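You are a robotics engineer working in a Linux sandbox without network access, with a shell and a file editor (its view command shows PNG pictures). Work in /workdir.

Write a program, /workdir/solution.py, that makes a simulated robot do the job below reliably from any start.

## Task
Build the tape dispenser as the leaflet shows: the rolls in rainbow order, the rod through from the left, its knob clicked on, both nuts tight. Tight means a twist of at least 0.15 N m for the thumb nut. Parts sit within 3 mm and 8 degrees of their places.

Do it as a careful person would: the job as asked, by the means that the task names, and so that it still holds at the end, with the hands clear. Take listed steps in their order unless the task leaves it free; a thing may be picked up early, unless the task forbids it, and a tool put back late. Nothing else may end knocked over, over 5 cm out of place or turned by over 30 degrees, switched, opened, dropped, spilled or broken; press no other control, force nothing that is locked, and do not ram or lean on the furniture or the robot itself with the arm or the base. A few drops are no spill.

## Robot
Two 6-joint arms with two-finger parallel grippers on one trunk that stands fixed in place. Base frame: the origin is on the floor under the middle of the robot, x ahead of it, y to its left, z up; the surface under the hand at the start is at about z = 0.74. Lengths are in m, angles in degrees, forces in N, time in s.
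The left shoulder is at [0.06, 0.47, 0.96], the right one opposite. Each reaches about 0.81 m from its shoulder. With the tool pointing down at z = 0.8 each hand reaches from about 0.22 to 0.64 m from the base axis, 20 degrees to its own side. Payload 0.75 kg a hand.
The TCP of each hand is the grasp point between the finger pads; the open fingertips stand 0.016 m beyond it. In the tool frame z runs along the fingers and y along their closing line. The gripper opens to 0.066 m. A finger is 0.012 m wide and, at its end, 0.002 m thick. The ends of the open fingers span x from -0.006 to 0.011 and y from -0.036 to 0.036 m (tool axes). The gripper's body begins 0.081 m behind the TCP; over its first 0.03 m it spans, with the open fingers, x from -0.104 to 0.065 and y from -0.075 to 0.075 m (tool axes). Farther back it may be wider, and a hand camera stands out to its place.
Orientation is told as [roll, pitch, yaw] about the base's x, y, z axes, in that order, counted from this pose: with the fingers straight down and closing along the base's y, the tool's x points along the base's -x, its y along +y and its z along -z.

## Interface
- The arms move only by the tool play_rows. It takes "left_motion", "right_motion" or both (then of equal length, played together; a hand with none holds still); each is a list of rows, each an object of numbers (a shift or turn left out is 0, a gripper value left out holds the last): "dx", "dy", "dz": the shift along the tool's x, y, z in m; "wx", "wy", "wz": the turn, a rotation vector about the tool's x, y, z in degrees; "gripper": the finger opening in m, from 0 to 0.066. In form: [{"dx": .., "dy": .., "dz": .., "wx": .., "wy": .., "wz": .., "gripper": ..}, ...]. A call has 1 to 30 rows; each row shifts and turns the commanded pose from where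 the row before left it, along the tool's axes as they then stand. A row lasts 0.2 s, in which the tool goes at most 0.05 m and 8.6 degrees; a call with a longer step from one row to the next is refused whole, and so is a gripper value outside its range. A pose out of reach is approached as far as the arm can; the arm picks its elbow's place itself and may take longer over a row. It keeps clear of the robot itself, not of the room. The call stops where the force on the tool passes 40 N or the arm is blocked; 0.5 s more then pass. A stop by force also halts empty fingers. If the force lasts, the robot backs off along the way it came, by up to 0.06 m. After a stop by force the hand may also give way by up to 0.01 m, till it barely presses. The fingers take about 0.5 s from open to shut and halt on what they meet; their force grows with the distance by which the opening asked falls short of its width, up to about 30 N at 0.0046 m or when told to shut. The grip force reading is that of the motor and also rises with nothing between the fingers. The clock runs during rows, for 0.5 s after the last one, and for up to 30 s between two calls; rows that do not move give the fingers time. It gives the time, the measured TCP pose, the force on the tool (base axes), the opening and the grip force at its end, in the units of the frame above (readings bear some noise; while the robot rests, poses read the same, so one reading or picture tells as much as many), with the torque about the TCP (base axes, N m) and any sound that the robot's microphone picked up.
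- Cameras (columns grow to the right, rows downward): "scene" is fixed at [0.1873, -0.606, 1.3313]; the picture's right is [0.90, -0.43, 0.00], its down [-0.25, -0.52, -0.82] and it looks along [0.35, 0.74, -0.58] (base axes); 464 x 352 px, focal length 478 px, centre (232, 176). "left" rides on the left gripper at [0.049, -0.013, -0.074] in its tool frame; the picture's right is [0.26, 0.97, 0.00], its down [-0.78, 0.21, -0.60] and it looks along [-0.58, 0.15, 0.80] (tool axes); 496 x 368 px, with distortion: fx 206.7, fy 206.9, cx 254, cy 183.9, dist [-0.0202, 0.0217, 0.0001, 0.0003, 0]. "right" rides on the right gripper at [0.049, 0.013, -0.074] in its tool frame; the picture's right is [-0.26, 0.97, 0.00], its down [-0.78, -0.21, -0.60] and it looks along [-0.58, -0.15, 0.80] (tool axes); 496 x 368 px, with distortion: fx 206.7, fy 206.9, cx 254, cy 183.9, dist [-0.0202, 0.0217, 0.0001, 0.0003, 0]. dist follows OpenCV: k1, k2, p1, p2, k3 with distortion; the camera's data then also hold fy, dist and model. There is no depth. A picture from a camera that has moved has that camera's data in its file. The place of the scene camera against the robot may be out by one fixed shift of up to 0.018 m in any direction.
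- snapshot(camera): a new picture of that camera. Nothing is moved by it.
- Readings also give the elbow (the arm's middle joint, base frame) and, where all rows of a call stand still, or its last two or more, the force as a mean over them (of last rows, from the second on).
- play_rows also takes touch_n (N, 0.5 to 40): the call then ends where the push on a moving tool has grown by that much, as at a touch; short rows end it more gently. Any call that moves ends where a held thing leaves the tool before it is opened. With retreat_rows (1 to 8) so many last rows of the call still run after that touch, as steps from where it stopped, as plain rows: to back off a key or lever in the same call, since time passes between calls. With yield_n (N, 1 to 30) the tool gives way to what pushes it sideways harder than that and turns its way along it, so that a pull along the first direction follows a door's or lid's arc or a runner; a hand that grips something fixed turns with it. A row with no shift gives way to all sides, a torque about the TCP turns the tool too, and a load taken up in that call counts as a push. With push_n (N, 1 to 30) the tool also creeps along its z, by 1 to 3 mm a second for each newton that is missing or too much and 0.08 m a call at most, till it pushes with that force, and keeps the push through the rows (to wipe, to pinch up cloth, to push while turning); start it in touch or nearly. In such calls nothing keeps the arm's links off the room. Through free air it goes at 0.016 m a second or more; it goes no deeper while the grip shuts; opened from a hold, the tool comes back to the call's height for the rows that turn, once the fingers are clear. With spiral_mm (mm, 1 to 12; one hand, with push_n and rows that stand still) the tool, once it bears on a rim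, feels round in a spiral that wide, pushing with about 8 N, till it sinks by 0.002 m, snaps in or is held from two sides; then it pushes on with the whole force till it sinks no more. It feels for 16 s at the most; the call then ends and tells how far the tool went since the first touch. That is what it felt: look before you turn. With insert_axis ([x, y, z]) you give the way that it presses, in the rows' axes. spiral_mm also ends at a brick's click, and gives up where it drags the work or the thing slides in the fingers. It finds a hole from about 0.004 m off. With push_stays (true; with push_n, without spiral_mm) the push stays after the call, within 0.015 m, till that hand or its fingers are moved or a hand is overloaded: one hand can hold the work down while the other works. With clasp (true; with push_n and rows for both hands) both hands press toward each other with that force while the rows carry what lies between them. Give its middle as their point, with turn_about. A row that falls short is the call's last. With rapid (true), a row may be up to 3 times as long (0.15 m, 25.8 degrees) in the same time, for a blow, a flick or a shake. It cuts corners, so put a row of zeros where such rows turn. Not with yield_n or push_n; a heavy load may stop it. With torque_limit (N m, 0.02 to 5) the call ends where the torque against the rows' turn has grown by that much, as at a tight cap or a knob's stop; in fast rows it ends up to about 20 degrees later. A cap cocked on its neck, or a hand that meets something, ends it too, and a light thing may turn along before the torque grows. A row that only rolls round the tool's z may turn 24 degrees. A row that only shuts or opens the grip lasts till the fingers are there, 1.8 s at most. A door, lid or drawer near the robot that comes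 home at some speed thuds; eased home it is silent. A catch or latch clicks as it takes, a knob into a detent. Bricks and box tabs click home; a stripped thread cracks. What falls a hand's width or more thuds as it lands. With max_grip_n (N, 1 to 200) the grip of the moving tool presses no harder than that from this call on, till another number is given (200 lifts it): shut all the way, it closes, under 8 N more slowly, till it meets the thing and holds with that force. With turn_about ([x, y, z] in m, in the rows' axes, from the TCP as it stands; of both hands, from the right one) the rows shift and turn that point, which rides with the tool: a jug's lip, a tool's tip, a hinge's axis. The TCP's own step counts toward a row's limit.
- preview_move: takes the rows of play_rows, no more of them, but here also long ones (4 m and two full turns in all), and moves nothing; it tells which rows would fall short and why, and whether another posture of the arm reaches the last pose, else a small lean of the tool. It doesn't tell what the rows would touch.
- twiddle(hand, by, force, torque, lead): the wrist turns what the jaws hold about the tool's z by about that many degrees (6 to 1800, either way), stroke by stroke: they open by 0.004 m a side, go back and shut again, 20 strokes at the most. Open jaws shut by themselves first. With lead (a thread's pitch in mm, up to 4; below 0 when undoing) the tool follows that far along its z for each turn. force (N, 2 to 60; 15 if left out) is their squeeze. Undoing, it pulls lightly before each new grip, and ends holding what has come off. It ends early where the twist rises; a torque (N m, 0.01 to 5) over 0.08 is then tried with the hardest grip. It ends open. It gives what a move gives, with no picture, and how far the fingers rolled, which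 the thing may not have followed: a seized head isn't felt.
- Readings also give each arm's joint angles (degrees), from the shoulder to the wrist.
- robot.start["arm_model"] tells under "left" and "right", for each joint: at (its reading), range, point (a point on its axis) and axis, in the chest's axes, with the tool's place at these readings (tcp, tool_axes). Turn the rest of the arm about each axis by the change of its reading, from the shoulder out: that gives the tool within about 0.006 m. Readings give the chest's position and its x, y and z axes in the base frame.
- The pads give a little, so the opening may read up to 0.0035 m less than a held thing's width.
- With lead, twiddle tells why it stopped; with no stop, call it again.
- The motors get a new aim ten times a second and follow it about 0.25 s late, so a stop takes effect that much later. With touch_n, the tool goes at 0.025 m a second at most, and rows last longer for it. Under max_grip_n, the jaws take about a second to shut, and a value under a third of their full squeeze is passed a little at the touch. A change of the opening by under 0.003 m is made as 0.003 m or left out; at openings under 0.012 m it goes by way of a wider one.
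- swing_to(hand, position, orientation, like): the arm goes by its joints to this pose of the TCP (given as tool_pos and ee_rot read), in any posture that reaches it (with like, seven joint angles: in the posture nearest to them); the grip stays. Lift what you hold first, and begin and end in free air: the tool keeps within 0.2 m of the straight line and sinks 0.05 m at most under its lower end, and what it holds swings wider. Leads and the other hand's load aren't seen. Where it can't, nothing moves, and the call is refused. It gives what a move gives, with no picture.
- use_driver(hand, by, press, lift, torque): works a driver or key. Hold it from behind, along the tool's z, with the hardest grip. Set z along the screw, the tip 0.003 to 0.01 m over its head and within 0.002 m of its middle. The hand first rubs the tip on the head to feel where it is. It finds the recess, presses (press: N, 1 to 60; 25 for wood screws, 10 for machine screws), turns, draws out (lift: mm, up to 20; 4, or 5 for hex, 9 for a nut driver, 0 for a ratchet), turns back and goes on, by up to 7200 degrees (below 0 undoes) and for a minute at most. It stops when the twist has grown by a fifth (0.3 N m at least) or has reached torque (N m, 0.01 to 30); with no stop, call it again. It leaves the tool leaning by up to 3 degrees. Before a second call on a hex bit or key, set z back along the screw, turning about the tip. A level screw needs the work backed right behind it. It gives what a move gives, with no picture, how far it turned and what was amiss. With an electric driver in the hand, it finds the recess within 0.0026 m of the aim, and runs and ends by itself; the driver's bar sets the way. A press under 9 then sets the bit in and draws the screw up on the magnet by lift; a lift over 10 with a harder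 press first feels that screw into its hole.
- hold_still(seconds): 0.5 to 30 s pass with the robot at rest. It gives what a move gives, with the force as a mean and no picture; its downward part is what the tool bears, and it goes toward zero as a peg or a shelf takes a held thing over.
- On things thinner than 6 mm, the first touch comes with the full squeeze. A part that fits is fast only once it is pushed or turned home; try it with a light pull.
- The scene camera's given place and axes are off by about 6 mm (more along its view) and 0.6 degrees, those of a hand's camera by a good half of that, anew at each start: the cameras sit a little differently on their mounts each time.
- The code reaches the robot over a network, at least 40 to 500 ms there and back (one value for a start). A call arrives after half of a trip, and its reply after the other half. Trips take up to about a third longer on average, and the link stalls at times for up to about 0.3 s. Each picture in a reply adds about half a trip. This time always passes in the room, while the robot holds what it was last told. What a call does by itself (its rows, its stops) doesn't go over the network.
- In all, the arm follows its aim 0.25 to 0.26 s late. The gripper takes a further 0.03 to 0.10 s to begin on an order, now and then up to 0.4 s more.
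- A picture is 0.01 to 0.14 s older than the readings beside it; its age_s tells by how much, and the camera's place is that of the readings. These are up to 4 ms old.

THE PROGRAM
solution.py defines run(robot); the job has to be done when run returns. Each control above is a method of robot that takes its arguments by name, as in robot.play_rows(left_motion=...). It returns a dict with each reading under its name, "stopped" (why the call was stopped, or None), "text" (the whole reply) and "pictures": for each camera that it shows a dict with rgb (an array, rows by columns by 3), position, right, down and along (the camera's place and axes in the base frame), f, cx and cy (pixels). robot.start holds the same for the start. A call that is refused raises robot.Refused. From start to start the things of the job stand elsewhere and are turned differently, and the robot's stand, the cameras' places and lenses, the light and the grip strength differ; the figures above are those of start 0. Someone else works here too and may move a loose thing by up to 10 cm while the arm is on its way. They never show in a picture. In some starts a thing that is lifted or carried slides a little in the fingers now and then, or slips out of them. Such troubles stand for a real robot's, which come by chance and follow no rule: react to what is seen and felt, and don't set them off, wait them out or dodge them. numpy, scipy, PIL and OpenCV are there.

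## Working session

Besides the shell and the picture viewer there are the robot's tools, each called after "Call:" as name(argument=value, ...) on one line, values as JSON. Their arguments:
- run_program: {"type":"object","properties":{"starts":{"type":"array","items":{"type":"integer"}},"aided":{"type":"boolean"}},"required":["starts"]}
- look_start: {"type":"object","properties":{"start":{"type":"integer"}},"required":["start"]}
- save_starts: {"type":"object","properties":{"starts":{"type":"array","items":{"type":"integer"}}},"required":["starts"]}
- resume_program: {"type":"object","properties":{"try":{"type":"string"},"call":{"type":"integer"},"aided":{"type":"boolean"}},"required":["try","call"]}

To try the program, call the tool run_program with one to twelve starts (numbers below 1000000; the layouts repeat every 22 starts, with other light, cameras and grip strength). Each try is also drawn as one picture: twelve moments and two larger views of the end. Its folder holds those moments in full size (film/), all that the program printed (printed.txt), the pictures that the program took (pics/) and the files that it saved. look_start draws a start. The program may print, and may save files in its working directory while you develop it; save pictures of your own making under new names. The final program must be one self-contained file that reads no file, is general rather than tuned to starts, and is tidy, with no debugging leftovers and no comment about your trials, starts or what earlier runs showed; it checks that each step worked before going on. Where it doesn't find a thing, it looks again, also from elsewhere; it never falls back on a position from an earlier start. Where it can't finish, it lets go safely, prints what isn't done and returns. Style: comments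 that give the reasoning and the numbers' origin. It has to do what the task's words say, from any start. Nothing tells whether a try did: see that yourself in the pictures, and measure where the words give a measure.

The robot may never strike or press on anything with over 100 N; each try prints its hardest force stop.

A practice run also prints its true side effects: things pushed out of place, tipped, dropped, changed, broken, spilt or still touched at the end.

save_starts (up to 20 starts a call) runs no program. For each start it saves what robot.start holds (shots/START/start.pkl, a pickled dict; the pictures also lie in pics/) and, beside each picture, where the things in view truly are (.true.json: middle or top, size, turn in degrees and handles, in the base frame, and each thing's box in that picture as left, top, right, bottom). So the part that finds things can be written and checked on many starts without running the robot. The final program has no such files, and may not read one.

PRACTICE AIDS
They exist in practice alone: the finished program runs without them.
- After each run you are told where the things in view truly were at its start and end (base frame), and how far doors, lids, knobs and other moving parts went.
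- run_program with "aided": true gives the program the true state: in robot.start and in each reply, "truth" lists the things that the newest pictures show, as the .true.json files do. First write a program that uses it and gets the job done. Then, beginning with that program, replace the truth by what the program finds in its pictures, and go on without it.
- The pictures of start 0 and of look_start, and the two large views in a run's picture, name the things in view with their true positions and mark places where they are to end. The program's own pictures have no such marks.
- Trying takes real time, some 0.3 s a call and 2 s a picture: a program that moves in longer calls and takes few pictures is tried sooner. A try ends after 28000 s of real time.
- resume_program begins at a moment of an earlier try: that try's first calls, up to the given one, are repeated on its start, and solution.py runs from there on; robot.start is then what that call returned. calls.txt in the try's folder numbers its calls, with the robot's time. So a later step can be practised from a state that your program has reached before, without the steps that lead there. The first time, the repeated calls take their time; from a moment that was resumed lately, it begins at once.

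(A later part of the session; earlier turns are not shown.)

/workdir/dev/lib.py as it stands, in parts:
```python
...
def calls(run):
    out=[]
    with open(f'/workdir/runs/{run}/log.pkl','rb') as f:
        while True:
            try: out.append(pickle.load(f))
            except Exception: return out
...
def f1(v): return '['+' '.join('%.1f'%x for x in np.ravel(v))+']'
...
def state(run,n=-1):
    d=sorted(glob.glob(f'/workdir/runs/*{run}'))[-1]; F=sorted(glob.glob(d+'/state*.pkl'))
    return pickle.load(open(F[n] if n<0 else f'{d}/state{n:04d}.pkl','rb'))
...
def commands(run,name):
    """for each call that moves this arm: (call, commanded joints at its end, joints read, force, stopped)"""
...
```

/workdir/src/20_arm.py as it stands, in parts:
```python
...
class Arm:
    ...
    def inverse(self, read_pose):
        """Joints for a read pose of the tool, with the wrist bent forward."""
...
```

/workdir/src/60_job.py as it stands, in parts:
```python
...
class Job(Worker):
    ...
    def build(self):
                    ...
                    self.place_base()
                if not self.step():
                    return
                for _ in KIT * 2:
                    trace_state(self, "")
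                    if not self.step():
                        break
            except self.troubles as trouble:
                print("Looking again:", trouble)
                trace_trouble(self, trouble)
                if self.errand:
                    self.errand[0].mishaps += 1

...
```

Call:
run_program(starts=[22,24,29,31,33,34,35,41], aided=true)

```text
start 22: the program ran to its end; ended at 1672 s after 951 calls; force stops 0; side effects: none; picture: runs/021_start22/film.png
truly, at the start (base frame, m): dispenser base middle [0.424, -0.151, 0.767], turned 57.0 degrees; end plate middle [0.423, 0.222, 0.776], turned -99.0 degrees; end plate middle [0.394, 0.038, 0.776], turned -99.0 degrees; divider middle [0.418, 0.191, 0.772], turned -99.0 degrees; divider middle [0.413, 0.16, 0.772], turned -99.0 degrees; divider middle [0.408, 0.13, 0.772], turned -99.0 degrees; divider middle [0.403, 0.099, 0.772], turned -99.0 degrees; divider middle [0.398, 0.068, 0.772], turned -99.0 degrees; spotted tape roll middle [0.507, 0.134, 0.769], turned -86.0 degrees; spotted tape roll middle [0.5, 0.236, 0.769], turned -86.0 degrees; spotted tape roll middle [0.511, 0.066, 0.769], turned -86.0 degrees; spotted tape roll middle [0.502, 0.202, 0.769], turned -86.0 degrees; spotted tape roll middle [0.509, 0.1, 0.769], turned -86.0 degrees; spotted tape roll middle [0.504, 0.168, 0.769], turned -86.0 degrees; dispenser rod middle [0.62, 0.141, 0.762], turned -179.0 degrees; tear bar middle [0.532, 0.299, 0.746], turned -169.0 degrees
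truly, at the end (base frame, m): dispenser base middle [0.29, 0.122, 0.767], turned -101.0 degrees; end plate middle [0.328, 0.197, 0.776], turned -101.0 degrees; end plate middle [0.298, 0.038, 0.776], turned -101.0 degrees; divider middle [0.323, 0.168, 0.772], turned -101.0 degrees; divider middle [0.308, 0.092, 0.772], turned -101.0 degrees; divider middle [0.318, 0.143, 0.772], turned -101.0 degrees; divider middle [0.313, 0.117, 0.772], turned -101.0 degrees; divider middle [0.303, 0.066, 0.772], turned -101.0 degrees; spotted tape roll middle [0.326, 0.18, 0.771], turned -101.0 degrees; spotted tape roll middle [0.321, 0.156, 0.771], turned -101.0 degrees; spotted tape roll middle [0.316, 0.13, 0.771], turned -101.0 degrees; spotted tape roll middle [0.311, 0.105, 0.771], turned -101.0 degrees; spotted tape roll middle [0.306, 0.079, 0.771], turned -101.0 degrees; spotted tape roll middle [0.301, 0.054, 0.771], turned -101.0 degrees; dispenser rod middle [0.314, 0.122, 0.772], turned 170.0 degrees; tear bar middle [0.249, 0.13, 0.774], turned 79.0 degrees

start 24: the program ran to its end; ended at 2326 s after 1045 calls; force stops 0; side effects: none; picture: runs/021_start24/film.png
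truly, at the start (base frame, m): dispenser base middle [0.399, -0.216, 0.767], turned -41.0 degrees; end plate middle [0.398, 0.154, 0.776], turned -92.0 degrees; end plate middle [0.392, -0.032, 0.776], turned -92.0 degrees; divider middle [0.397, 0.123, 0.772], turned -92.0 degrees; divider middle [0.396, 0.092, 0.772], turned -92.0 degrees; divider middle [0.395, 0.061, 0.772], turned -92.0 degrees; divider middle [0.394, 0.03, 0.772], turned -92.0 degrees; divider middle [0.393, -0.001, 0.772], turned -92.0 degrees; spotted tape roll middle [0.524, 0.059, 0.769], turned -90.0 degrees; spotted tape roll middle [0.557, 0.221, 0.76], turned 136.0 degrees; spotted tape roll middle [0.524, -0.009, 0.769], turned -90.0 degrees; spotted tape roll middle [0.524, 0.127, 0.769], turned -90.0 degrees; spotted tape roll middle [0.524, 0.025, 0.769], turned -90.0 degrees; spotted tape roll middle [0.524, 0.093, 0.769], turned -90.0 degrees; dispenser rod middle [0.641, 0.051, 0.762], turned -173.0 degrees; tear bar middle [0.595, 0.046, 0.762], turned -83.0 degrees
truly, at the end (base frame, m): dispenser base middle [0.263, 0.142, 0.767], turned 89.0 degrees; end plate middle [0.24, 0.222, 0.776], turned -91.0 degrees; end plate middle [0.238, 0.062, 0.776], turned -91.0 degrees; divider middle [0.239, 0.168, 0.772], turned -91.0 degrees; divider middle [0.239, 0.09, 0.772], turned -91.0 degrees; divider middle [0.239, 0.116, 0.772], turned -91.0 degrees; divider middle [0.239, 0.142, 0.772], turned -91.0 degrees; divider middle [0.24, 0.194, 0.772], turned -91.0 degrees; spotted tape roll middle [0.238, 0.077, 0.771], turned -91.0 degrees; dispenser rod middle [0.239, 0.138, 0.772], turned -1.0 degrees; tear bar middle [0.304, 0.142, 0.774], turned 89.0 degrees; thumb nut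 middle [0.304, 0.071, 0.787], turned -49.0 degrees; fabric stamp middle [0.292, -0.49, 0.766], turned -99.0 degrees; fabric stamp middle [0.292, -0.555, 0.766], turned -87.0 degrees; fabric stamp middle [0.292, -0.62, 0.766], turned -83.0 degrees; stamp holder middle [0.375, -0.585, 0.75], turned -90.0 degrees

start 29: the program ran to its end; ended at 2644 s after 1147 calls; force stops 0; side effects: none; picture: runs/021_start29/film.png
truly, at the start (base frame, m): dispenser base middle [0.394, -0.132, 0.767], turned 130.0 degrees; end plate middle [0.298, 0.243, 0.776], turned -71.0 degrees; end plate middle [0.358, 0.067, 0.776], turned -71.0 degrees; divider middle [0.308, 0.214, 0.772], turned -71.0 degrees; divider middle [0.318, 0.185, 0.772], turned -71.0 degrees; divider middle [0.328, 0.155, 0.772], turned -71.0 degrees; divider middle [0.338, 0.126, 0.772], turned -71.0 degrees; divider middle [0.348, 0.097, 0.772], turned -71.0 degrees; spotted tape roll middle [0.485, 0.131, 0.769], turned -81.0 degrees; spotted tape roll middle [0.463, 0.292, 0.747], turned -63.0 degrees; spotted tape roll middle [0.496, 0.064, 0.769], turned -81.0 degrees; spotted tape roll middle [0.559, 0.302, 0.747], turned 0.0 degrees; spotted tape roll middle [0.491, 0.097, 0.769], turned -81.0 degrees; spotted tape roll middle [0.48, 0.164, 0.769], turned -81.0 degrees; dispenser rod middle [0.64, 0.115, 0.762], turned 177.0 degrees; tear bar middle [0.589, 0.149, 0.762], turned -83.0 degrees
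truly, at the end (base frame, m): dispenser base middle [0.31, -0.096, 0.767], turned -110.0 degrees; end plate middle [0.359, -0.028, 0.776], turned 70.0 degrees; end plate middle [0.306, -0.18, 0.776], turned 71.0 degrees; divider middle [0.35, -0.055, 0.772], turned 70.0 degrees; divider middle [0.332, -0.104, 0.772], turned 70.0 degrees; divider middle [0.341, -0.079, 0.772], turned 70.0 degrees; divider middle [0.324, -0.129, 0.772], turned 71.0 degrees; divider middle [0.315, -0.153, 0.772], turned 71.0 degrees; spotted tape roll middle [0.346, -0.067, 0.771], turned -110.0 degrees; spotted tape roll middle [0.337, -0.092, 0.771], turned -110.0 degrees; spotted tape roll middle [0.328, -0.117, 0.771], turned -110.0 degrees; spotted tape roll middle [0.319, -0.141, 0.771], turned -110.0 degrees; spotted tape roll middle [0.31, -0.166, 0.771], turned -110.0 degrees; dispenser rod middle [0.334, -0.099, 0.772], turned 161.0 degrees; tear bar middle [0.27, -0.081, 0.774], turned -109.0 degrees; rod knob middle [0.3, -0.194, 0.772], turned 160.0 degrees

start 31: the program ran to its end; ended at 2007 s after 958 calls; force stops 0; side effects: none; picture: runs/021_start31/film.png
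truly, at the start (base frame, m): dispenser base middle [0.46, -0.131, 0.767], turned -107.0 degrees; end plate middle [0.397, 0.215, 0.776], turned -129.0 degrees; end plate middle [0.279, 0.071, 0.776], turned -129.0 degrees; divider middle [0.377, 0.191, 0.772], turned -129.0 degrees; divider middle [0.357, 0.167, 0.772], turned -129.0 degrees; divider middle [0.338, 0.143, 0.772], turned -129.0 degrees; divider middle [0.318, 0.119, 0.772], turned -129.0 degrees; divider middle [0.298, 0.095, 0.772], turned -129.0 degrees; spotted tape roll middle [0.51, 0.14, 0.769], turned -90.0 degrees; spotted tape roll middle [0.413, 0.306, 0.747], turned -70.0 degrees; spotted tape roll middle [0.51, 0.072, 0.769], turned -90.0 degrees; spotted tape roll middle [0.51, 0.208, 0.769], turned -90.0 degrees; spotted tape roll middle [0.51, 0.106, 0.769], turned -90.0 degrees; spotted tape roll middle [0.51, 0.174, 0.769], turned -90.0 degrees; dispenser rod middle [0.628, 0.14, 0.762], turned 175.0 degrees; tear bar middle [0.582, 0.145, 0.762], turned -95.0 degrees
truly, at the end (base frame, m): dispenser base middle [0.343, -0.029, 0.767], turned -117.0 degrees; end plate middle [0.4, 0.032, 0.776], turned -117.0 degrees; end plate middle [0.328, -0.112, 0.776], turned -117.0 degrees; divider middle [0.34, -0.086, 0.772], turned 63.0 degrees; divider middle [0.352, -0.063, 0.772], turned 63.0 degrees; divider middle [0.387, 0.007, 0.772], turned -117.0 degrees; divider middle [0.376, -0.016, 0.772], turned -117.0 degrees; divider middle [0.364, -0.04, 0.772], turned 63.0 degrees; spotted tape roll middle [0.393, 0.018, 0.771], turned -117.0 degrees; spotted tape roll middle [0.381, -0.006, 0.771], turned -117.0 degrees; spotted tape roll middle [0.37, -0.028, 0.771], turned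 -117.0 degrees; spotted tape roll middle [0.358, -0.051, 0.771], turned -117.0 degrees; spotted tape roll middle [0.346, -0.074, 0.771], turned -117.0 degrees; spotted tape roll middle [0.335, -0.097, 0.771], turned -117.0 degrees; dispenser rod middle [0.366, -0.035, 0.772], turned 153.0 degrees; tear bar middle [0.305, -0.01, 0.774], turned -117.0 degrees

start 33: the program ran to its end; ended at 2986 s after 1421 calls; force stops 0; side effects: none; picture: runs/021_start33/film.png
truly, at the start (base frame, m): dispenser base middle [0.422, -0.265, 0.767], turned -70.0 degrees; end plate middle [0.428, 0.121, 0.776], turned -94.0 degrees; end plate middle [0.416, -0.064, 0.776], turned -94.0 degrees; divider middle [0.426, 0.09, 0.772], turned -94.0 degrees; divider middle [0.424, 0.059, 0.772], turned -94.0 degrees; divider middle [0.422, 0.028, 0.772], turned -94.0 degrees; divider middle [0.42, -0.002, 0.772], turned -94.0 degrees; divider middle [0.418, -0.033, 0.772], turned -94.0 degrees; spotted tape roll middle [0.519, -0.015, 0.769], turned -93.0 degrees; spotted tape roll middle [0.636, 0.136, 0.747], turned -170.0 degrees; spotted tape roll middle [0.515, -0.083, 0.769], turned -93.0 degrees; spotted tape roll middle [0.523, 0.053, 0.769], turned -93.0 degrees; spotted tape roll middle [0.517, -0.049, 0.769], turned -93.0 degrees; spotted tape roll middle [0.521, 0.019, 0.769], turned -93.0 degrees; dispenser rod middle [0.638, -0.103, 0.762], turned -177.0 degrees; tear bar middle [0.592, -0.105, 0.762], turned -87.0 degrees
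truly, at the end (base frame, m): dispenser base middle [0.283, 0.031, 0.767], turned -91.0 degrees; end plate middle [0.309, 0.111, 0.776], turned -91.0 degrees; end plate middle [0.305, -0.05, 0.776], turned -91.0 degrees; divider middle [0.307, 0.004, 0.772], turned -91.0 degrees; divider middle [0.307, 0.03, 0.772], turned -91.0 degrees; divider middle [0.308, 0.082, 0.772], turned 89.0 degrees; divider middle [0.308, 0.056, 0.772], turned 89.0 degrees; divider middle [0.306, -0.022, 0.772], turned -91.0 degrees; spotted tape roll middle [0.308, 0.096, 0.771], turned 89.0 degrees; spotted tape roll middle [0.308, 0.069, 0.771], turned -91.0 degrees; spotted tape roll middle [0.307, 0.043, 0.771], turned -91.0 degrees; spotted tape roll middle [0.307, 0.018, 0.771], turned -91.0 degrees; spotted tape roll middle [0.306, -0.008, 0.771], turned -91.0 degrees; spotted tape roll middle [0.306, -0.034, 0.771], turned -91.0 degrees; dispenser rod middle [0.307, 0.034, 0.772], turned 179.0 degrees; tear bar middle [0.242, 0.031, 0.774], turned -91.0 degrees

start 34: the program ran to its end; ended at 1882 s after 1008 calls; force stops 0; side effects: none; picture: runs/021_start34/film.png
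truly, at the start (base frame, m): dispenser base middle [0.424, -0.165, 0.767], turned -102.0 degrees; end plate middle [0.317, 0.157, 0.776], turned -51.0 degrees; end plate middle [0.434, 0.013, 0.776], turned -51.0 degrees; divider middle [0.337, 0.133, 0.772], turned -51.0 degrees; divider middle [0.356, 0.109, 0.772], turned -51.0 degrees; divider middle [0.376, 0.085, 0.772], turned -51.0 degrees; divider middle [0.395, 0.061, 0.772], turned -51.0 degrees; divider middle [0.415, 0.037, 0.772], turned -51.0 degrees; spotted tape roll middle [0.534, 0.085, 0.769], turned -87.0 degrees; spotted tape roll middle [0.56, 0.252, 0.747], turned 47.0 degrees; spotted tape roll middle [0.538, 0.017, 0.769], turned -87.0 degrees; spotted tape roll middle [0.53, 0.153, 0.769], turned -87.0 degrees; spotted tape roll middle [0.536, 0.051, 0.769], turned -87.0 degrees; spotted tape roll middle [0.532, 0.119, 0.769], turned -87.0 degrees; dispenser rod middle [0.688, 0.104, 0.762], turned -167.0 degrees; tear bar middle [0.642, 0.094, 0.762], turned -77.0 degrees
truly, at the end (base frame, m): dispenser base middle [0.316, -0.107, 0.767], turned -82.0 degrees; end plate middle [0.329, -0.024, 0.776], turned 98.0 degrees; end plate middle [0.35, -0.183, 0.776], turned -82.0 degrees; divider middle [0.333, -0.052, 0.772], turned 98.0 degrees; divider middle [0.347, -0.155, 0.772], turned 98.0 degrees; divider middle [0.343, -0.129, 0.772], turned 97.0 degrees; divider middle [0.336, -0.078, 0.772], turned -83.0 degrees; divider middle [0.34, -0.104, 0.772], turned 98.0 degrees; spotted tape roll middle [0.334, -0.066, 0.771], turned -82.0 degrees; spotted tape roll middle [0.341, -0.116, 0.771], turned -82.0 degrees; spotted tape roll middle [0.345, -0.143, 0.771], turned -82.0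 degrees; spotted tape roll middle [0.348, -0.168, 0.771], turned -82.0 degrees; dispenser rod middle [0.34, -0.098, 0.772], turned -172.0 degrees; tear bar middle [0.275, -0.113, 0.774], turned -82.0 degrees; rod knob middle [0.353, -0.198, 0.772], turned 8.0 degrees; thumb nut middle [0.265, -0.043, 0.787], turned -23.0 degrees

start 35: the program ran to its end; ended at 1646 s after 890 calls; force stops 0; side effects: none; picture: runs/021_start35/film.png
truly, at the start (base frame, m): dispenser base middle [0.371, -0.081, 0.767], turned 16.0 degrees; end plate middle [0.394, 0.225, 0.776], turned -85.0 degrees; end plate middle [0.41, 0.04, 0.776], turned -85.0 degrees; divider middle [0.397, 0.194, 0.772], turned -85.0 degrees; divider middle [0.399, 0.164, 0.772], turned -85.0 degrees; divider middle [0.402, 0.133, 0.772], turned -85.0 degrees; divider middle [0.405, 0.102, 0.772], turned -85.0 degrees; divider middle [0.408, 0.071, 0.772], turned -85.0 degrees; spotted tape roll middle [0.499, 0.141, 0.769], turned -96.0 degrees; spotted tape roll middle [0.348, 0.297, 0.747], turned -149.0 degrees; spotted tape roll middle [0.493, 0.073, 0.769], turned -96.0 degrees; spotted tape roll middle [0.575, 0.269, 0.747], turned 153.0 degrees; spotted tape roll middle [0.496, 0.107, 0.769], turned -96.0 degrees; spotted tape roll middle [0.503, 0.175, 0.769], turned -96.0 degrees; dispenser rod middle [0.63, 0.101, 0.762], turned -179.0 degrees; tear bar middle [0.583, 0.101, 0.762], turned -89.0 degrees
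truly, at the end (base frame, m): dispenser base middle [0.286, 0.043, 0.767], turned -86.0 degrees; end plate middle [0.304, 0.125, 0.776], turned -85.0 degrees; end plate middle [0.317, -0.036, 0.776], turned -85.0 degrees; divider middle [0.309, 0.07, 0.772], turned -86.0 degrees; divider middle [0.311, 0.044, 0.772], turned -85.0 degrees; divider middle [0.306, 0.096, 0.772], turned -85.0 degrees; divider middle [0.315, -0.007, 0.772], turned -85.0 degrees; divider middle [0.313, 0.019, 0.772], turned -85.0 degrees; spotted tape roll middle [0.305, 0.11, 0.771], turned -86.0 degrees; spotted tape roll middle [0.307, 0.084, 0.771], turned -86.0 degrees; spotted tape roll middle [0.309, 0.057, 0.771], turned -86.0 degrees; spotted tape roll middle [0.311, 0.031, 0.771], turned -86.0 degrees; spotted tape roll middle [0.313, 0.006, 0.771], turned -86.0 degrees; spotted tape roll middle [0.315, -0.019, 0.771], turned -86.0 degrees; dispenser rod middle [0.31, 0.049, 0.772], turned -175.0 degrees; tear bar middle [0.244, 0.039, 0.774], turned -86.0 degrees

start 41: the program ran to its end; ended at 2098 s after 1063 calls; force stops 0; side effects: none; picture: runs/021_start41/film.png
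truly, at the start (base frame, m): dispenser base middle [0.449, -0.207, 0.767], turned -64.0 degrees; end plate middle [0.415, 0.157, 0.776], turned -92.0 degrees; end plate middle [0.409, -0.029, 0.776], turned -92.0 degrees; divider middle [0.414, 0.126, 0.772], turned -92.0 degrees; divider middle [0.413, 0.095, 0.772], turned -92.0 degrees; divider middle [0.412, 0.064, 0.772], turned -92.0 degrees; divider middle [0.411, 0.033, 0.772], turned -92.0 degrees; divider middle [0.41, 0.002, 0.772], turned -92.0 degrees; spotted tape roll middle [0.508, 0.099, 0.769], turned -84.0 degrees; spotted tape roll middle [0.498, 0.201, 0.769], turned -84.0 degrees; spotted tape roll middle [0.514, 0.031, 0.769], turned -84.0 degrees; spotted tape roll middle [0.501, 0.167, 0.769], turned -84.0 degrees; spotted tape roll middle [0.511, 0.065, 0.769], turned -84.0 degrees; spotted tape roll middle [0.505, 0.133, 0.769], turned -84.0 degrees; dispenser rod middle [0.635, 0.186, 0.762], turned 178.0 degrees; tear bar middle [0.348, 0.01, 0.746], turned -90.0 degrees
truly, at the end (base frame, m): dispenser base middle [0.258, 0.113, 0.767], turned 87.0 degrees; end plate middle [0.23, 0.034, 0.776], turned -93.0 degrees; divider middle [0.237, 0.166, 0.772], turned -93.0 degrees; divider middle [0.235, 0.14, 0.772], turned -93.0 degrees; divider middle [0.232, 0.062, 0.772], turned -93.0 degrees; divider middle [0.233, 0.088, 0.772], turned -93.0 degrees; divider middle [0.234, 0.114, 0.772], turned 87.0 degrees; spotted tape roll middle [0.231, 0.048, 0.771], turned -93.0 degrees; spotted tape roll middle [0.232, 0.075, 0.771], turned -93.0 degrees; spotted tape roll middle [0.234, 0.101, 0.771], turned -93.0 degrees; spotted tape roll middle [0.235, 0.128, 0.771], turned -93.0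 degrees; spotted tape roll middle [0.236, 0.154, 0.771], turned -93.0 degrees; tear bar middle [0.3, 0.111, 0.774], turned -93.0 degrees; thumb nut middle [0.304, 0.181, 0.787], turned -42.0 degrees; thumb nut middle [0.297, 0.041, 0.787], turned -31.0 degrees; fabric stamp middle [0.292, -0.455, 0.766], turned -87.0 degrees
```

```bash
cd /workdir; cp -r src tmp/src_021; for d in runs/021_*; do echo "== ${d#runs/021_}: $(grep -A1 'Looking again' $d/out.txt | grep -v '^--' | sed 's/Looking again: //; s/ == STATE.*/;/' | tr '\n' ' ') $(grep -h 'is built\|Not done' $d/out.txt)"; done
```

```text
== start22:  The dispenser is built.
== start24: the base is not seen where it was expected #999    stock base 0.48/220 d0.5,0.3 | base 0.48/0 d0.5,0.3  The dispenser is built.
== start29: the red roll does not go home #270;  The dispenser is built.
== start31:  The dispenser is built.
== start33: the blue roll is not seen where it was expected #122    stock base 0.97/667 d0.2,0.0 | blue ro 0.26/54 d0.0,0.0 | blue ro 0.26/0 d0.0,0.0 the rod does not go home #681; a nut is not tight yet #1299;  The dispenser is built.
== start34: the divider has left the fingers #229;  The dispenser is built.
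== start35:  The dispenser is built.
== start41: the end plate does not go home #433;  The dispenser is built.
```

View /workdir/runs/021_start41/film.png

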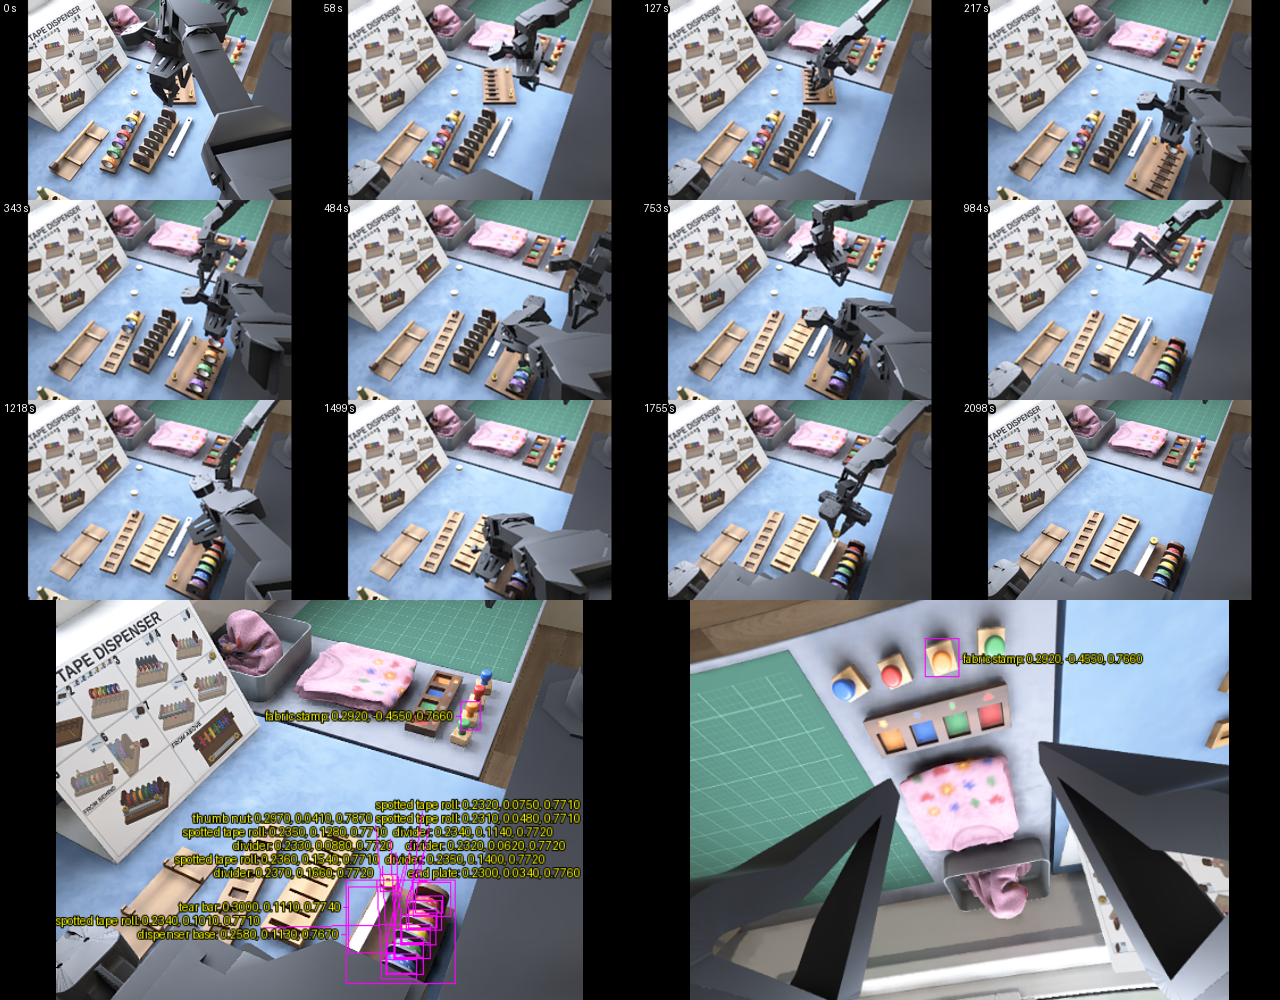

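```bash
cd /workdir && ls runs/021_start41 runs/021_start41/film | tr '\n' ' ' | sed 's/state[0-9]*.pkl //g'; echo; R=021 W=140 ./p 33 590 682 | grep -v "feed" | cut -c1-125 | head -50
```

```text
runs/021_start41: calls.txt film film.png log.pkl looks out.txt pics printed.txt solution.py  runs/021_start41/film: 00_0s.png 01_58s.png 02_127s.png 03_217s.png 04_343s.png 05_484s.png 06_753s.png 07_984s.png 08_1218s.png 09_1499s.png 10_1755s.png 11_2098s.png 
#595 grip rod [-1.3 2.2 0.0 -0.7 0.1 0.3] width 20.6 of 22
#601 see lr base 0.97/559 d0.1,0.0 | rod 0.96/159 d1.6,0.7
#604 see lr base 0.92/584 d0.0,0.0 | rod 0.94/153 d0.2,0.1
#614 see lr base 0.66/594 d0.2,0.5 > d3.9,0.6 | rod 0.94/149 d0.2,0.2
#614 gone [5.2 3.8 -4.2] [-9.1 5.8 2.6]
#618 see lr base 0.97/564 d0.2,0.1 | rod 0.94/152 d0.4,0.1
#636 see lr base 0.65/574 d0.3,0.5 > d4.0,0.6 | rod 0.94/148 d0.5,0.3
#636 gone [5.4 8.3 -3.2] [-10.9 4.9 3.9]
#639 see lr base 0.96/560 d0.1,0.0 | rod 0.94/152 d0.2,0.1
#649 see lr base 0.77/590 d0.4,0.3 > d2.7,0.6 | rod 0.94/145 d0.4,0.3
#649 gone [7.7 2.8 -2.5] [-11.0 6.5 4.3]
#660 see lr base 0.70/575 d0.3,0.4 > d3.5,0.6 | rod 0.93/149 d0.3,0.2
#660 gone [5.2 3.8 -4.2] [-9.2 6.1 5.2]
#663 see lr base 0.99/536 d0.1,0.0 | rod 0.96/152 d0.2,0.1
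#681 see lr base 0.65/538 d0.4,0.5 > d4.3,0.8 | rod 0.95/149 d0.3,0.1
#681 gone [4.9 4.5 -3.7] [-9.8 5.5 5.1]
Looking again: the rod does not go home
#681 == STATE trouble t=1422 cpu=69 mem=277
```

```bash
cd /workdir && R=021 W=140 ./p 33 600 730 | grep "feed\|gone" | cut -c1-70 | head -24; python - <<'EOF'
import sys; sys.path.insert(0,'/workdir/dev')
from lib import *
for nm in('left','right'):
    A,C=commands('021_start33',nm); prev=None
    for n,c,q,f,st,rows,t in C:
        if 600<n<632:
            s,fr=A.lag(q); print(nm[0],n,rows,f1(q) if prev is None else np.round(q-prev,2),f1((c-q-s)/fr)); prev=q
EOF
```

```text
#611 feed 0 aim [0.0 0.0 0.0] start [-4.5 -1.0 -3.2]
#614 gone [5.2 3.8 -4.2] [-9.1 5.8 2.6]
#625 feed 0 aim [0.0 0.0 0.0] start [-2.6 1.5 -3.3]
#633 feed 1 aim [0.0 0.0 0.0] start [-3.1 2.0 -2.6]
#636 gone [5.4 8.3 -3.2] [-10.9 4.9 3.9]
#646 feed 0 aim [0.0 0.0 0.0] start [-3.6 -0.9 -2.0]
#649 gone [7.7 2.8 -2.5] [-11.0 6.5 4.3]
#657 feed 1 aim [0.0 -0.0 0.0] start [-4.0 -0.8 -3.2]
#660 gone [5.2 3.8 -4.2] [-9.2 6.1 5.2]
#670 feed 0 aim [0.0 0.0 0.0] start [-4.5 -0.1 -4.2]
#678 feed 1 aim [0.0 0.0 0.0] start [-4.0 -0.4 -2.6]
#681 gone [4.9 4.5 -3.7] [-9.8 5.5 5.1]
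#698 feed 0 aim [0.0 0.0 0.0] start [-1.6 -0.2 -2.1]
#701 gone [5.2 4.5 -2.6] [-11.3 7.4 3.2]
#709 feed 1 aim [-0.0 0.0 0.0] start [-3.2 -0.1 -3.3]
#712 gone [8.6 2.5 -1.4] [-9.2 6.0 4.0]
#722 feed 0 aim [0.0 0.0 0.0] start [-3.5 -0.2 -3.2]
#725 gone [5.0 4.3 -4.1] [-9.8 7.1 5.3]
l 602 5 [11.5 13.4 136.6 36.8 32.7 -108.5] [4.2 -2.9 -1.5 11.3 2.7 -2.0]
l 605 3 [ 0.02 -0.02 -0.18 -1.09  0.69  0.82] [3.6 -2.1 -1.1 14.4 2.9 -3.9]
l 606 3 [ 0.27 -0.08 -0.02 -0.36  0.30  0.78] [2.3 -2.0 -1.2 12.8 3.2 -3.8]
l 607 3 [ 0.17 -0.03 -0.09 -0.09  0.08  0.18] [4.4 -2.0 -1.0 11.2 1.5 -0.8]
l 608 3 [-0.19  0.03 -0.07 -0.73  0.34  0.93] [2.4 -2.0 -1.1 14.1 2.9 -4.5]
l 609 3 [ 0.30  0.02 -0.10 -0.07  0.11  0.27] [2.1 -2.1 -1.0 14.6 1.3 -6.2]
l 610 3 [-0.14 -0.05 -0.24 -0.30 -0.04  0.21] [2.2 -2.0 -0.7 15.6 1.5 -7.2]
l 611 3 [-0.07 -0.02 -0.13 -1.00  0.88  1.02] [1.6 -2.0 -0.9 16.6 2.6 -5.1]
l 612 11 [ 3.09  0.38 -1.42 -1.25 -0.91  4.25] [3.8 -0.4 -1.7 14.8 1.9 -3.9]
l 615 5 [-3.09  0.13  1.09  4.63 -1.29 -8.11] [6.5 -0.6 -0.7 13.4 0.5 -1.4]
l 616 4 [ 0.32  0.19  0.42  0.54 -0.72 -0.35] [4.4 -0.5 0.4 11.7 2.7 -3.5]
l 619 3 [ 0.27  0.04 -0.16 -1.59  1.02  1.93] [3.4 -1.2 -0.9 14.8 2.6 -4.7]
l 620 3 [ 0.06  0.03 -0.35 -0.64  0.98  0.79] [3.3 -1.2 -0.5 15.5 0.8 -3.9]
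l 621 3 [ 0.32  0.03 -0.18 -0.97  0.06  1.28] [2.6 -1.3 -0.8 17.9 0.5 -6.3]
l 622 3 [-0.27 -0.05 -0.35 -0.25  0.08 -0.11] [3.0 -1.2 -0.5 18.4 0.5 -7.7]
l 623 3 [ 0.15  0.02 -0.19 -0.48  1.01  0.78] [2.6 -1.3 -0.8 13.4 1.4 -3.8]
l 624 3 [-0.01  0.05 -0.20 -0.29  0.11  0.28] [4.4 -1.3 -0.8 12.4 0.8 -1.3]
l 625 3 [ 0.33  0.01 -0.25 -0.73 -0.04  1.20] [3.1 -1.3 -0.7 16.3 1.0 -5.9]
l 626 5 [-0.61 -0.05  1.13  4.55 -2.89 -5.52] [2.7 -0.6 -0.4 16.3 0.7 -5.1]
l 627 3 [ 0.02  0.01 -0.12 -2.22  1.55  2.12] [3.6 -1.2 -1.0 11.1 3.1 -1.1]
l 628 3 [ 0.12 -0.05 -0.05 -0.51  0.25  0.68] [2.9 -1.1 -1.1 14.8 3.4 -3.2]
l 629 3 [ 0.11  0.11 -0.27 -0.11  0.11  0.24] [3.3 -1.3 -0.6 14.9 1.3 -5.0]
l 630 3 [-0.20 -0.03 -0.19 -0.59  1.13  0.65] [2.5 -1.3 -0.8 14.9 0.8 -3.2]
l 631 3 [ 0.02  0.02 -0.08 -0.49 -0.08  0.65] [3.4 -1.3 -1.1 14.7 1.2 -3.2]
```

```bash
cd /workdir && python - <<'EOF'
import sys; sys.path.insert(0,'/workdir/dev')
from lib import *
L=calls('021_start33')
A,C=commands('021_start33','left')
for n,c,q,f,st,rows,t in C:
    if 560<n<603 or 681<n<692:
        s,fr=A.lag(q); print(n,L[n]['name'][:4],rows,f1(q),f1((c-q-s)/fr),L[n]['r']['text'][-120:] if 'elbow' not in L[n]['r']['text'][-250:] else '')
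print(state('021_start33',681).arms[0].trim,f1(state('021_start33',681).arms[0].inverse(state('021_start33',681).arms[0].command)-[c for n,c,*_ in C if n<681][-1]))
for d in sorted(glob.glob('runs/021_*')):
    for nm in('left','right'):
        A,C=commands(d[5:],nm); e=[(n,np.abs(c-q-A.lag(q)[0]).max()) for n,c,q,*_ in C]
        print(d[-2:],nm[0],''.join(str(min(9,int(np.median([x[1] for x in e[i:i+10]])/.3))) for i in range(0,len(e),10)),end='  ')
    print()
EOF
```

```text
565 play 15 [68.0 32.7 74.8 -0.9 49.7 36.0] [1.9 0.0 -3.0 -8.3 1.6 1.2] 
577 play 6 [66.8 43.9 68.7 1.9 47.8 29.0] [-0.3 0.2 -3.2 -8.9 1.5 2.9] 
579 play 8 [67.0 48.7 69.8 1.7 42.1 29.5] [0.4 0.2 -1.6 -8.1 2.7 2.0] 
580 play 3 [67.0 48.7 69.8 1.5 42.1 29.5] [0.6 -0.5 -1.5 -13.2 1.6 4.1] 
581 play 3 [67.0 48.8 69.7 1.3 42.2 29.8] [0.3 -0.5 -1.4 -9.2 1.3 2.2] 
582 play 3 [67.0 48.8 69.8 1.3 42.1 29.8] [0.3 -0.5 -1.5 -10.7 1.5 3.1] 
583 play 3 [67.0 48.7 69.9 1.3 42.1 29.8] [0.3 -0.5 -1.7 -10.8 1.7 3.2] 
584 play 3 [67.0 48.7 69.9 1.4 41.9 29.7] [0.4 -0.5 -1.8 -11.3 0.3 3.5] 
585 play 3 [67.0 48.7 70.1 1.4 41.8 29.7] [0.4 -0.5 -2.1 -10.9 1.0 3.4] 
586 play 3 [67.0 48.7 70.1 1.2 41.0 29.7] [0.5 -0.5 -2.1 -8.8 2.6 2.9] 
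587 play 7 [67.2 51.0 69.4 1.8 40.1 29.7] [1.7 0.2 -4.0 -11.1 3.0 3.2] 
588 play 3 [67.3 51.0 69.3 1.7 40.3 29.7] [0.2 -0.5 -2.1 -8.3 1.3 1.3] 
589 play 3 [67.3 51.0 69.3 1.8 40.1 29.6] [0.3 -0.5 -2.2 -14.9 1.9 5.0] 
590 play 3 [67.3 51.0 69.3 1.8 40.1 29.6] [0.3 -0.5 -2.2 -15.2 1.8 5.0] 
591 play 3 [67.3 51.0 69.4 1.8 40.1 29.6] [0.4 -0.5 -2.3 -14.5 1.9 4.8] 
592 play 3 [67.3 51.0 69.4 1.8 40.0 29.6] [0.4 -0.5 -2.3 -14.2 1.8 4.7] 
593 play 3 [67.3 51.0 69.3 1.6 40.1 29.7] [0.4 -0.5 -2.0 -12.7 1.3 4.2] 
594 play 3 [67.2 51.0 69.4 1.8 40.0 29.6] [0.6 -0.5 -2.2 -14.0 1.7 4.9] 
595 play 1 [67.2 51.1 69.2 1.7 40.0 29.6] [0.6 -0.6 -1.8 -13.2 1.7 4.6] 
596 play 15 [66.8 42.5 68.4 2.5 49.8 29.1] [0.3 -1.8 -3.5 -8.9 1.4 1.1] 
597 play 30 [12.1 1.3 128.8 24.7 49.5 -88.7] [-0.8 -3.0 1.8 14.2 -1.3 -6.4] 
598 play 10 [7.8 13.4 137.6 39.5 32.8 -114.5] [2.7 -0.5 1.0 18.5 0.9 -7.2] 
602 play 5 [11.5 13.4 136.6 36.8 32.7 -108.5] [4.2 -2.9 -1.5 11.3 2.7 -2.0] 
683 play 9 [13.0 16.7 129.3 28.4 37.4 -100.8] [1.6 -2.9 1.2 11.2 0.8 -5.0] 
684 play 9 [12.8 10.0 127.2 23.1 45.0 -94.9] [1.4 -3.1 -1.2 6.5 2.1 0.0] 
685 play 6 [11.6 16.0 132.2 35.2 34.8 -109.6] [0.5 -0.4 1.6 22.7 -0.9 -10.4] 
689 play 6 [15.0 16.1 131.3 34.1 34.3 -105.0] [2.3 -2.9 -0.7 17.1 0.3 -6.1] 
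[ 0.10 -1.17 -0.77  0.06  0.28  0.12] [0.0 0.0 -0.0 0.0 -0.0 0.0]
22 l 333432333332333433301431231111111324222111212133213102223  22 r 3233332334233  
24 l 334323333343323130333232442112321212113033113004101314132  24 r 33332333322233333233123  
29 l 3234334232444444342314444343324231113332344333  29 r 3332334443323431130141114321011121231  
31 l 2323334334234343333131333113334323111111110322  31 r 233334423342313111131223  
33 l 23456425463374487725444243455555554544222355352233434543353534542321132  33 r 33333233334323432344213323211111112324  
34 l 33234434342243242134312233233334  34 r 3334323333243133342242211221112231111111023  
35 l 22333233333323332232313321222331223111122223  35 r 3333343424114101123133  
41 l 32333331323133333323233332433212133212111123001111124  41 r 333333433331113334322133  
```

```bash
cd /workdir && ls && wc -l src/*
```

```text
build.py
dev
dry
ed.py
m
o
p
pics
runs
shots
solution.py
src
start0
t
tb
tmp
truth.py
v
zoom.py
   116 src/00_head.py
   233 src/10_shapes.py
   144 src/15_kinds.py
   100 src/20_arm.py
   359 src/30_vision.py
   284 src/40_plan.py
   327 src/45_find.py
   109 src/47_station.py
   148 src/50_motion.py
   205 src/55_handle.py
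   438 src/60_job.py
  2463 total
```

```bash
cd /workdir && cat build.py && cat dev/loader.py && cat src/20_arm.py
```

```text
"""src/*.py -> one file without the trace lines"""
import glob,re,sys
parts=[open(f).read().rstrip('\n') for f in sorted(glob.glob('/workdir/src/*.py'))]
s='\n\n\n'.join(parts)+'\n'
s=''.join(l for l in s.splitlines(True) if not re.match(r'\s*trace(_\w+)?\(',l))
out=sys.argv[1] if len(sys.argv)>1 else '/workdir/solution.py'
compile(s,out,'exec'); open(out,'w').write(s); print(out,len(s.splitlines()),'lines; longest',max(map(len,s.splitlines())))
import sys; sys.path.insert(0,'/workdir/dev')
from drive import *
@guard
def run(robot):
    job=begin(robot)
    job.build(); job.leave(); save(job,'done')
# ---------------------------------------------------------------------------- kinematics

# Link lengths and the upper arm's crank, as robot.start["arm_model"] gives them.
UPPER_ARM, CRANK, LOWER_ARM, HAND = 0.30585, 11.227, 0.3, 0.1998


class Arm:
    """One arm: its kinematics, its latest readings, and how the real arm differs from them.

    The readings are off by a fixed amount in each joint (offsets) and in the arm's footing (root),
    and the camera sits a little off its mount. All three are estimated from the pictures.
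    "Read" poses are in the robot's own terms; all others are where things really are.
    """

    def __init__(self, name, start):
        model = start["arm_model"][name]
        self.name = name
        self.side = -1 if name == "left" else 1
        self.shoulder = np.add(model["point"][1], start["chest position"])
        self.palm = palm_shape(self.side)
        self.offsets, self.root = np.zeros(6), EYE
        self.update(start)
        self.read_mount = inv(self.read_pose) @ camera_pose(start["pictures"][name])
        self.mount = self.read_mount
        self.command, self.in_step = self.read_pose, False  # the commanded pose, and whether it is known exactly
        self.trim = np.zeros(6)

    def update(self, reply):
        self.read_pose = shift(reply[self.name + "_tool_pos"])
        turned = Rotation.from_euler("xyz", reply[self.name + "_ee_rot"], degrees=True)
        self.read_pose[:3, :3] = turned.as_matrix() @ TOOL_DOWN[:3, :3]
        self.joints = self.inverse(self.read_pose)
        self.width = reply[self.name + "_width"]
        self.force = np.array(reply[self.name + "_force"])

    def links(self, joints):
        """Read poses of the wrist's centre (z along the forearm) and of the tool."""
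        q = np.moveaxis(joints, -1, 0)
        wrist = (shift(self.shoulder) @ turn(Z, self.side * q[0]) @ turn(Y, q[1] + CRANK) @ shift(UPPER_ARM * Z)
                 @ turn(Y, q[2] - CRANK) @ shift(LOWER_ARM * Z) @ turn(Z, self.side * q[3]))
        return wrist, wrist @ turn(Y, q[4]) @ turn(Z, self.side * q[5]) @ shift(HAND * Z)

    def forward(self, joints):
        return self.links(joints)[1]

    def reach(self, wrists):
        """The first three joints for read places of the wrist, elbow up. Out of reach, the arm is straight."""
        wrists = wrists - self.shoulder
        cosine = (dot(wrists, wrists) - UPPER_ARM ** 2 - LOWER_ARM ** 2) / (2 * UPPER_ARM * LOWER_ARM)
        bend = np.arccos(np.clip(cosine, -1, 1))
        lean = (np.arctan2(norm(wrists[..., :2]), wrists[..., 2])
                - np.arctan2(LOWER_ARM * np.sin(bend), UPPER_ARM + LOWER_ARM * np.cos(bend)))
        swing = np.arctan2(wrists[..., 1], wrists[..., 0])
        return self.side * np.degrees(swing), np.degrees(lean) - CRANK, np.degrees(bend) + CRANK

    def inverse(self, read_pose):
        """Joints for a read pose of the tool, with the wrist bent forward."""
        waist, shoulder, elbow = self.reach(read_pose[..., :3, 3] - HAND * read_pose[..., :3, 2])
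        rest = turn(Y, -shoulder - elbow) @ turn(Z, -self.side * waist) @ read_pose
        return np.stack([waist, shoulder, elbow,
                         self.side * np.degrees(np.arctan2(rest[..., 1, 2], rest[..., 0, 2])),
                         np.degrees(np.arccos(np.clip(rest[..., 2, 2], -1, 1))),
                         self.side * np.degrees(np.arctan2(rest[..., 2, 1], -rest[..., 2, 0]))], -1)

    def levers(self, joints, point=EYE):
        """How a point on the tool moves (m a radian) with each joint."""
        places = (self.forward(joints + 0.01 * np.eye(7, 6)) @ point)[:, :3, 3]
        return (places[:6] - places[6]) / (0.01 * DEG)

    def lag(self, joints):
        """How far the commands must lead the joints to bear the arm's weight, and beyond that to overcome friction.

        Both grow with the lever that the hand has on a joint. The numbers are fitted to commands and readings.
        """
        lever = -self.levers(joints)[:, 2]
        sag = self.trim + (0, 0.08, -0.31, 0.03, 0, 0) - lever * (0, 2.91, 0.11, 2.39, 1.06, 0)
        return sag, (0.15, 0.19, 0.45, 0.09, 0.2, 0.2) + np.abs(lever) * (0, 1.8, 0, 0.82, 0.51, 0)

    def pose_at(self, joints):
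        return self.root @ self.forward(joints + self.offsets)

    def joints_for(self, pose):
        return self.inverse(inv(self.root) @ pose) - self.offsets

    @property
    def pose(self):
        return self.pose_at(self.joints)

    def solids(self, joints, width):
        """(shape, pose) of the fingers, the hand's body and the forearm."""
        wrist, tool = (self.root @ link for link in self.links(joints + self.offsets))
        fingers = [(FINGERS[side], tool @ mm(y=side * width / 2 / MM)) for side in (-1, 1)]
        return fingers + [(self.palm, tool), (FOREARM, wrist)]


def camera_pose(picture):
    pose = shift(picture["position"])
    axes = np.array([picture["right"], picture["down"], picture["along"]]).T
    pose[:3, :3] = Rotation.from_matrix(axes).as_matrix()
    return pose
```

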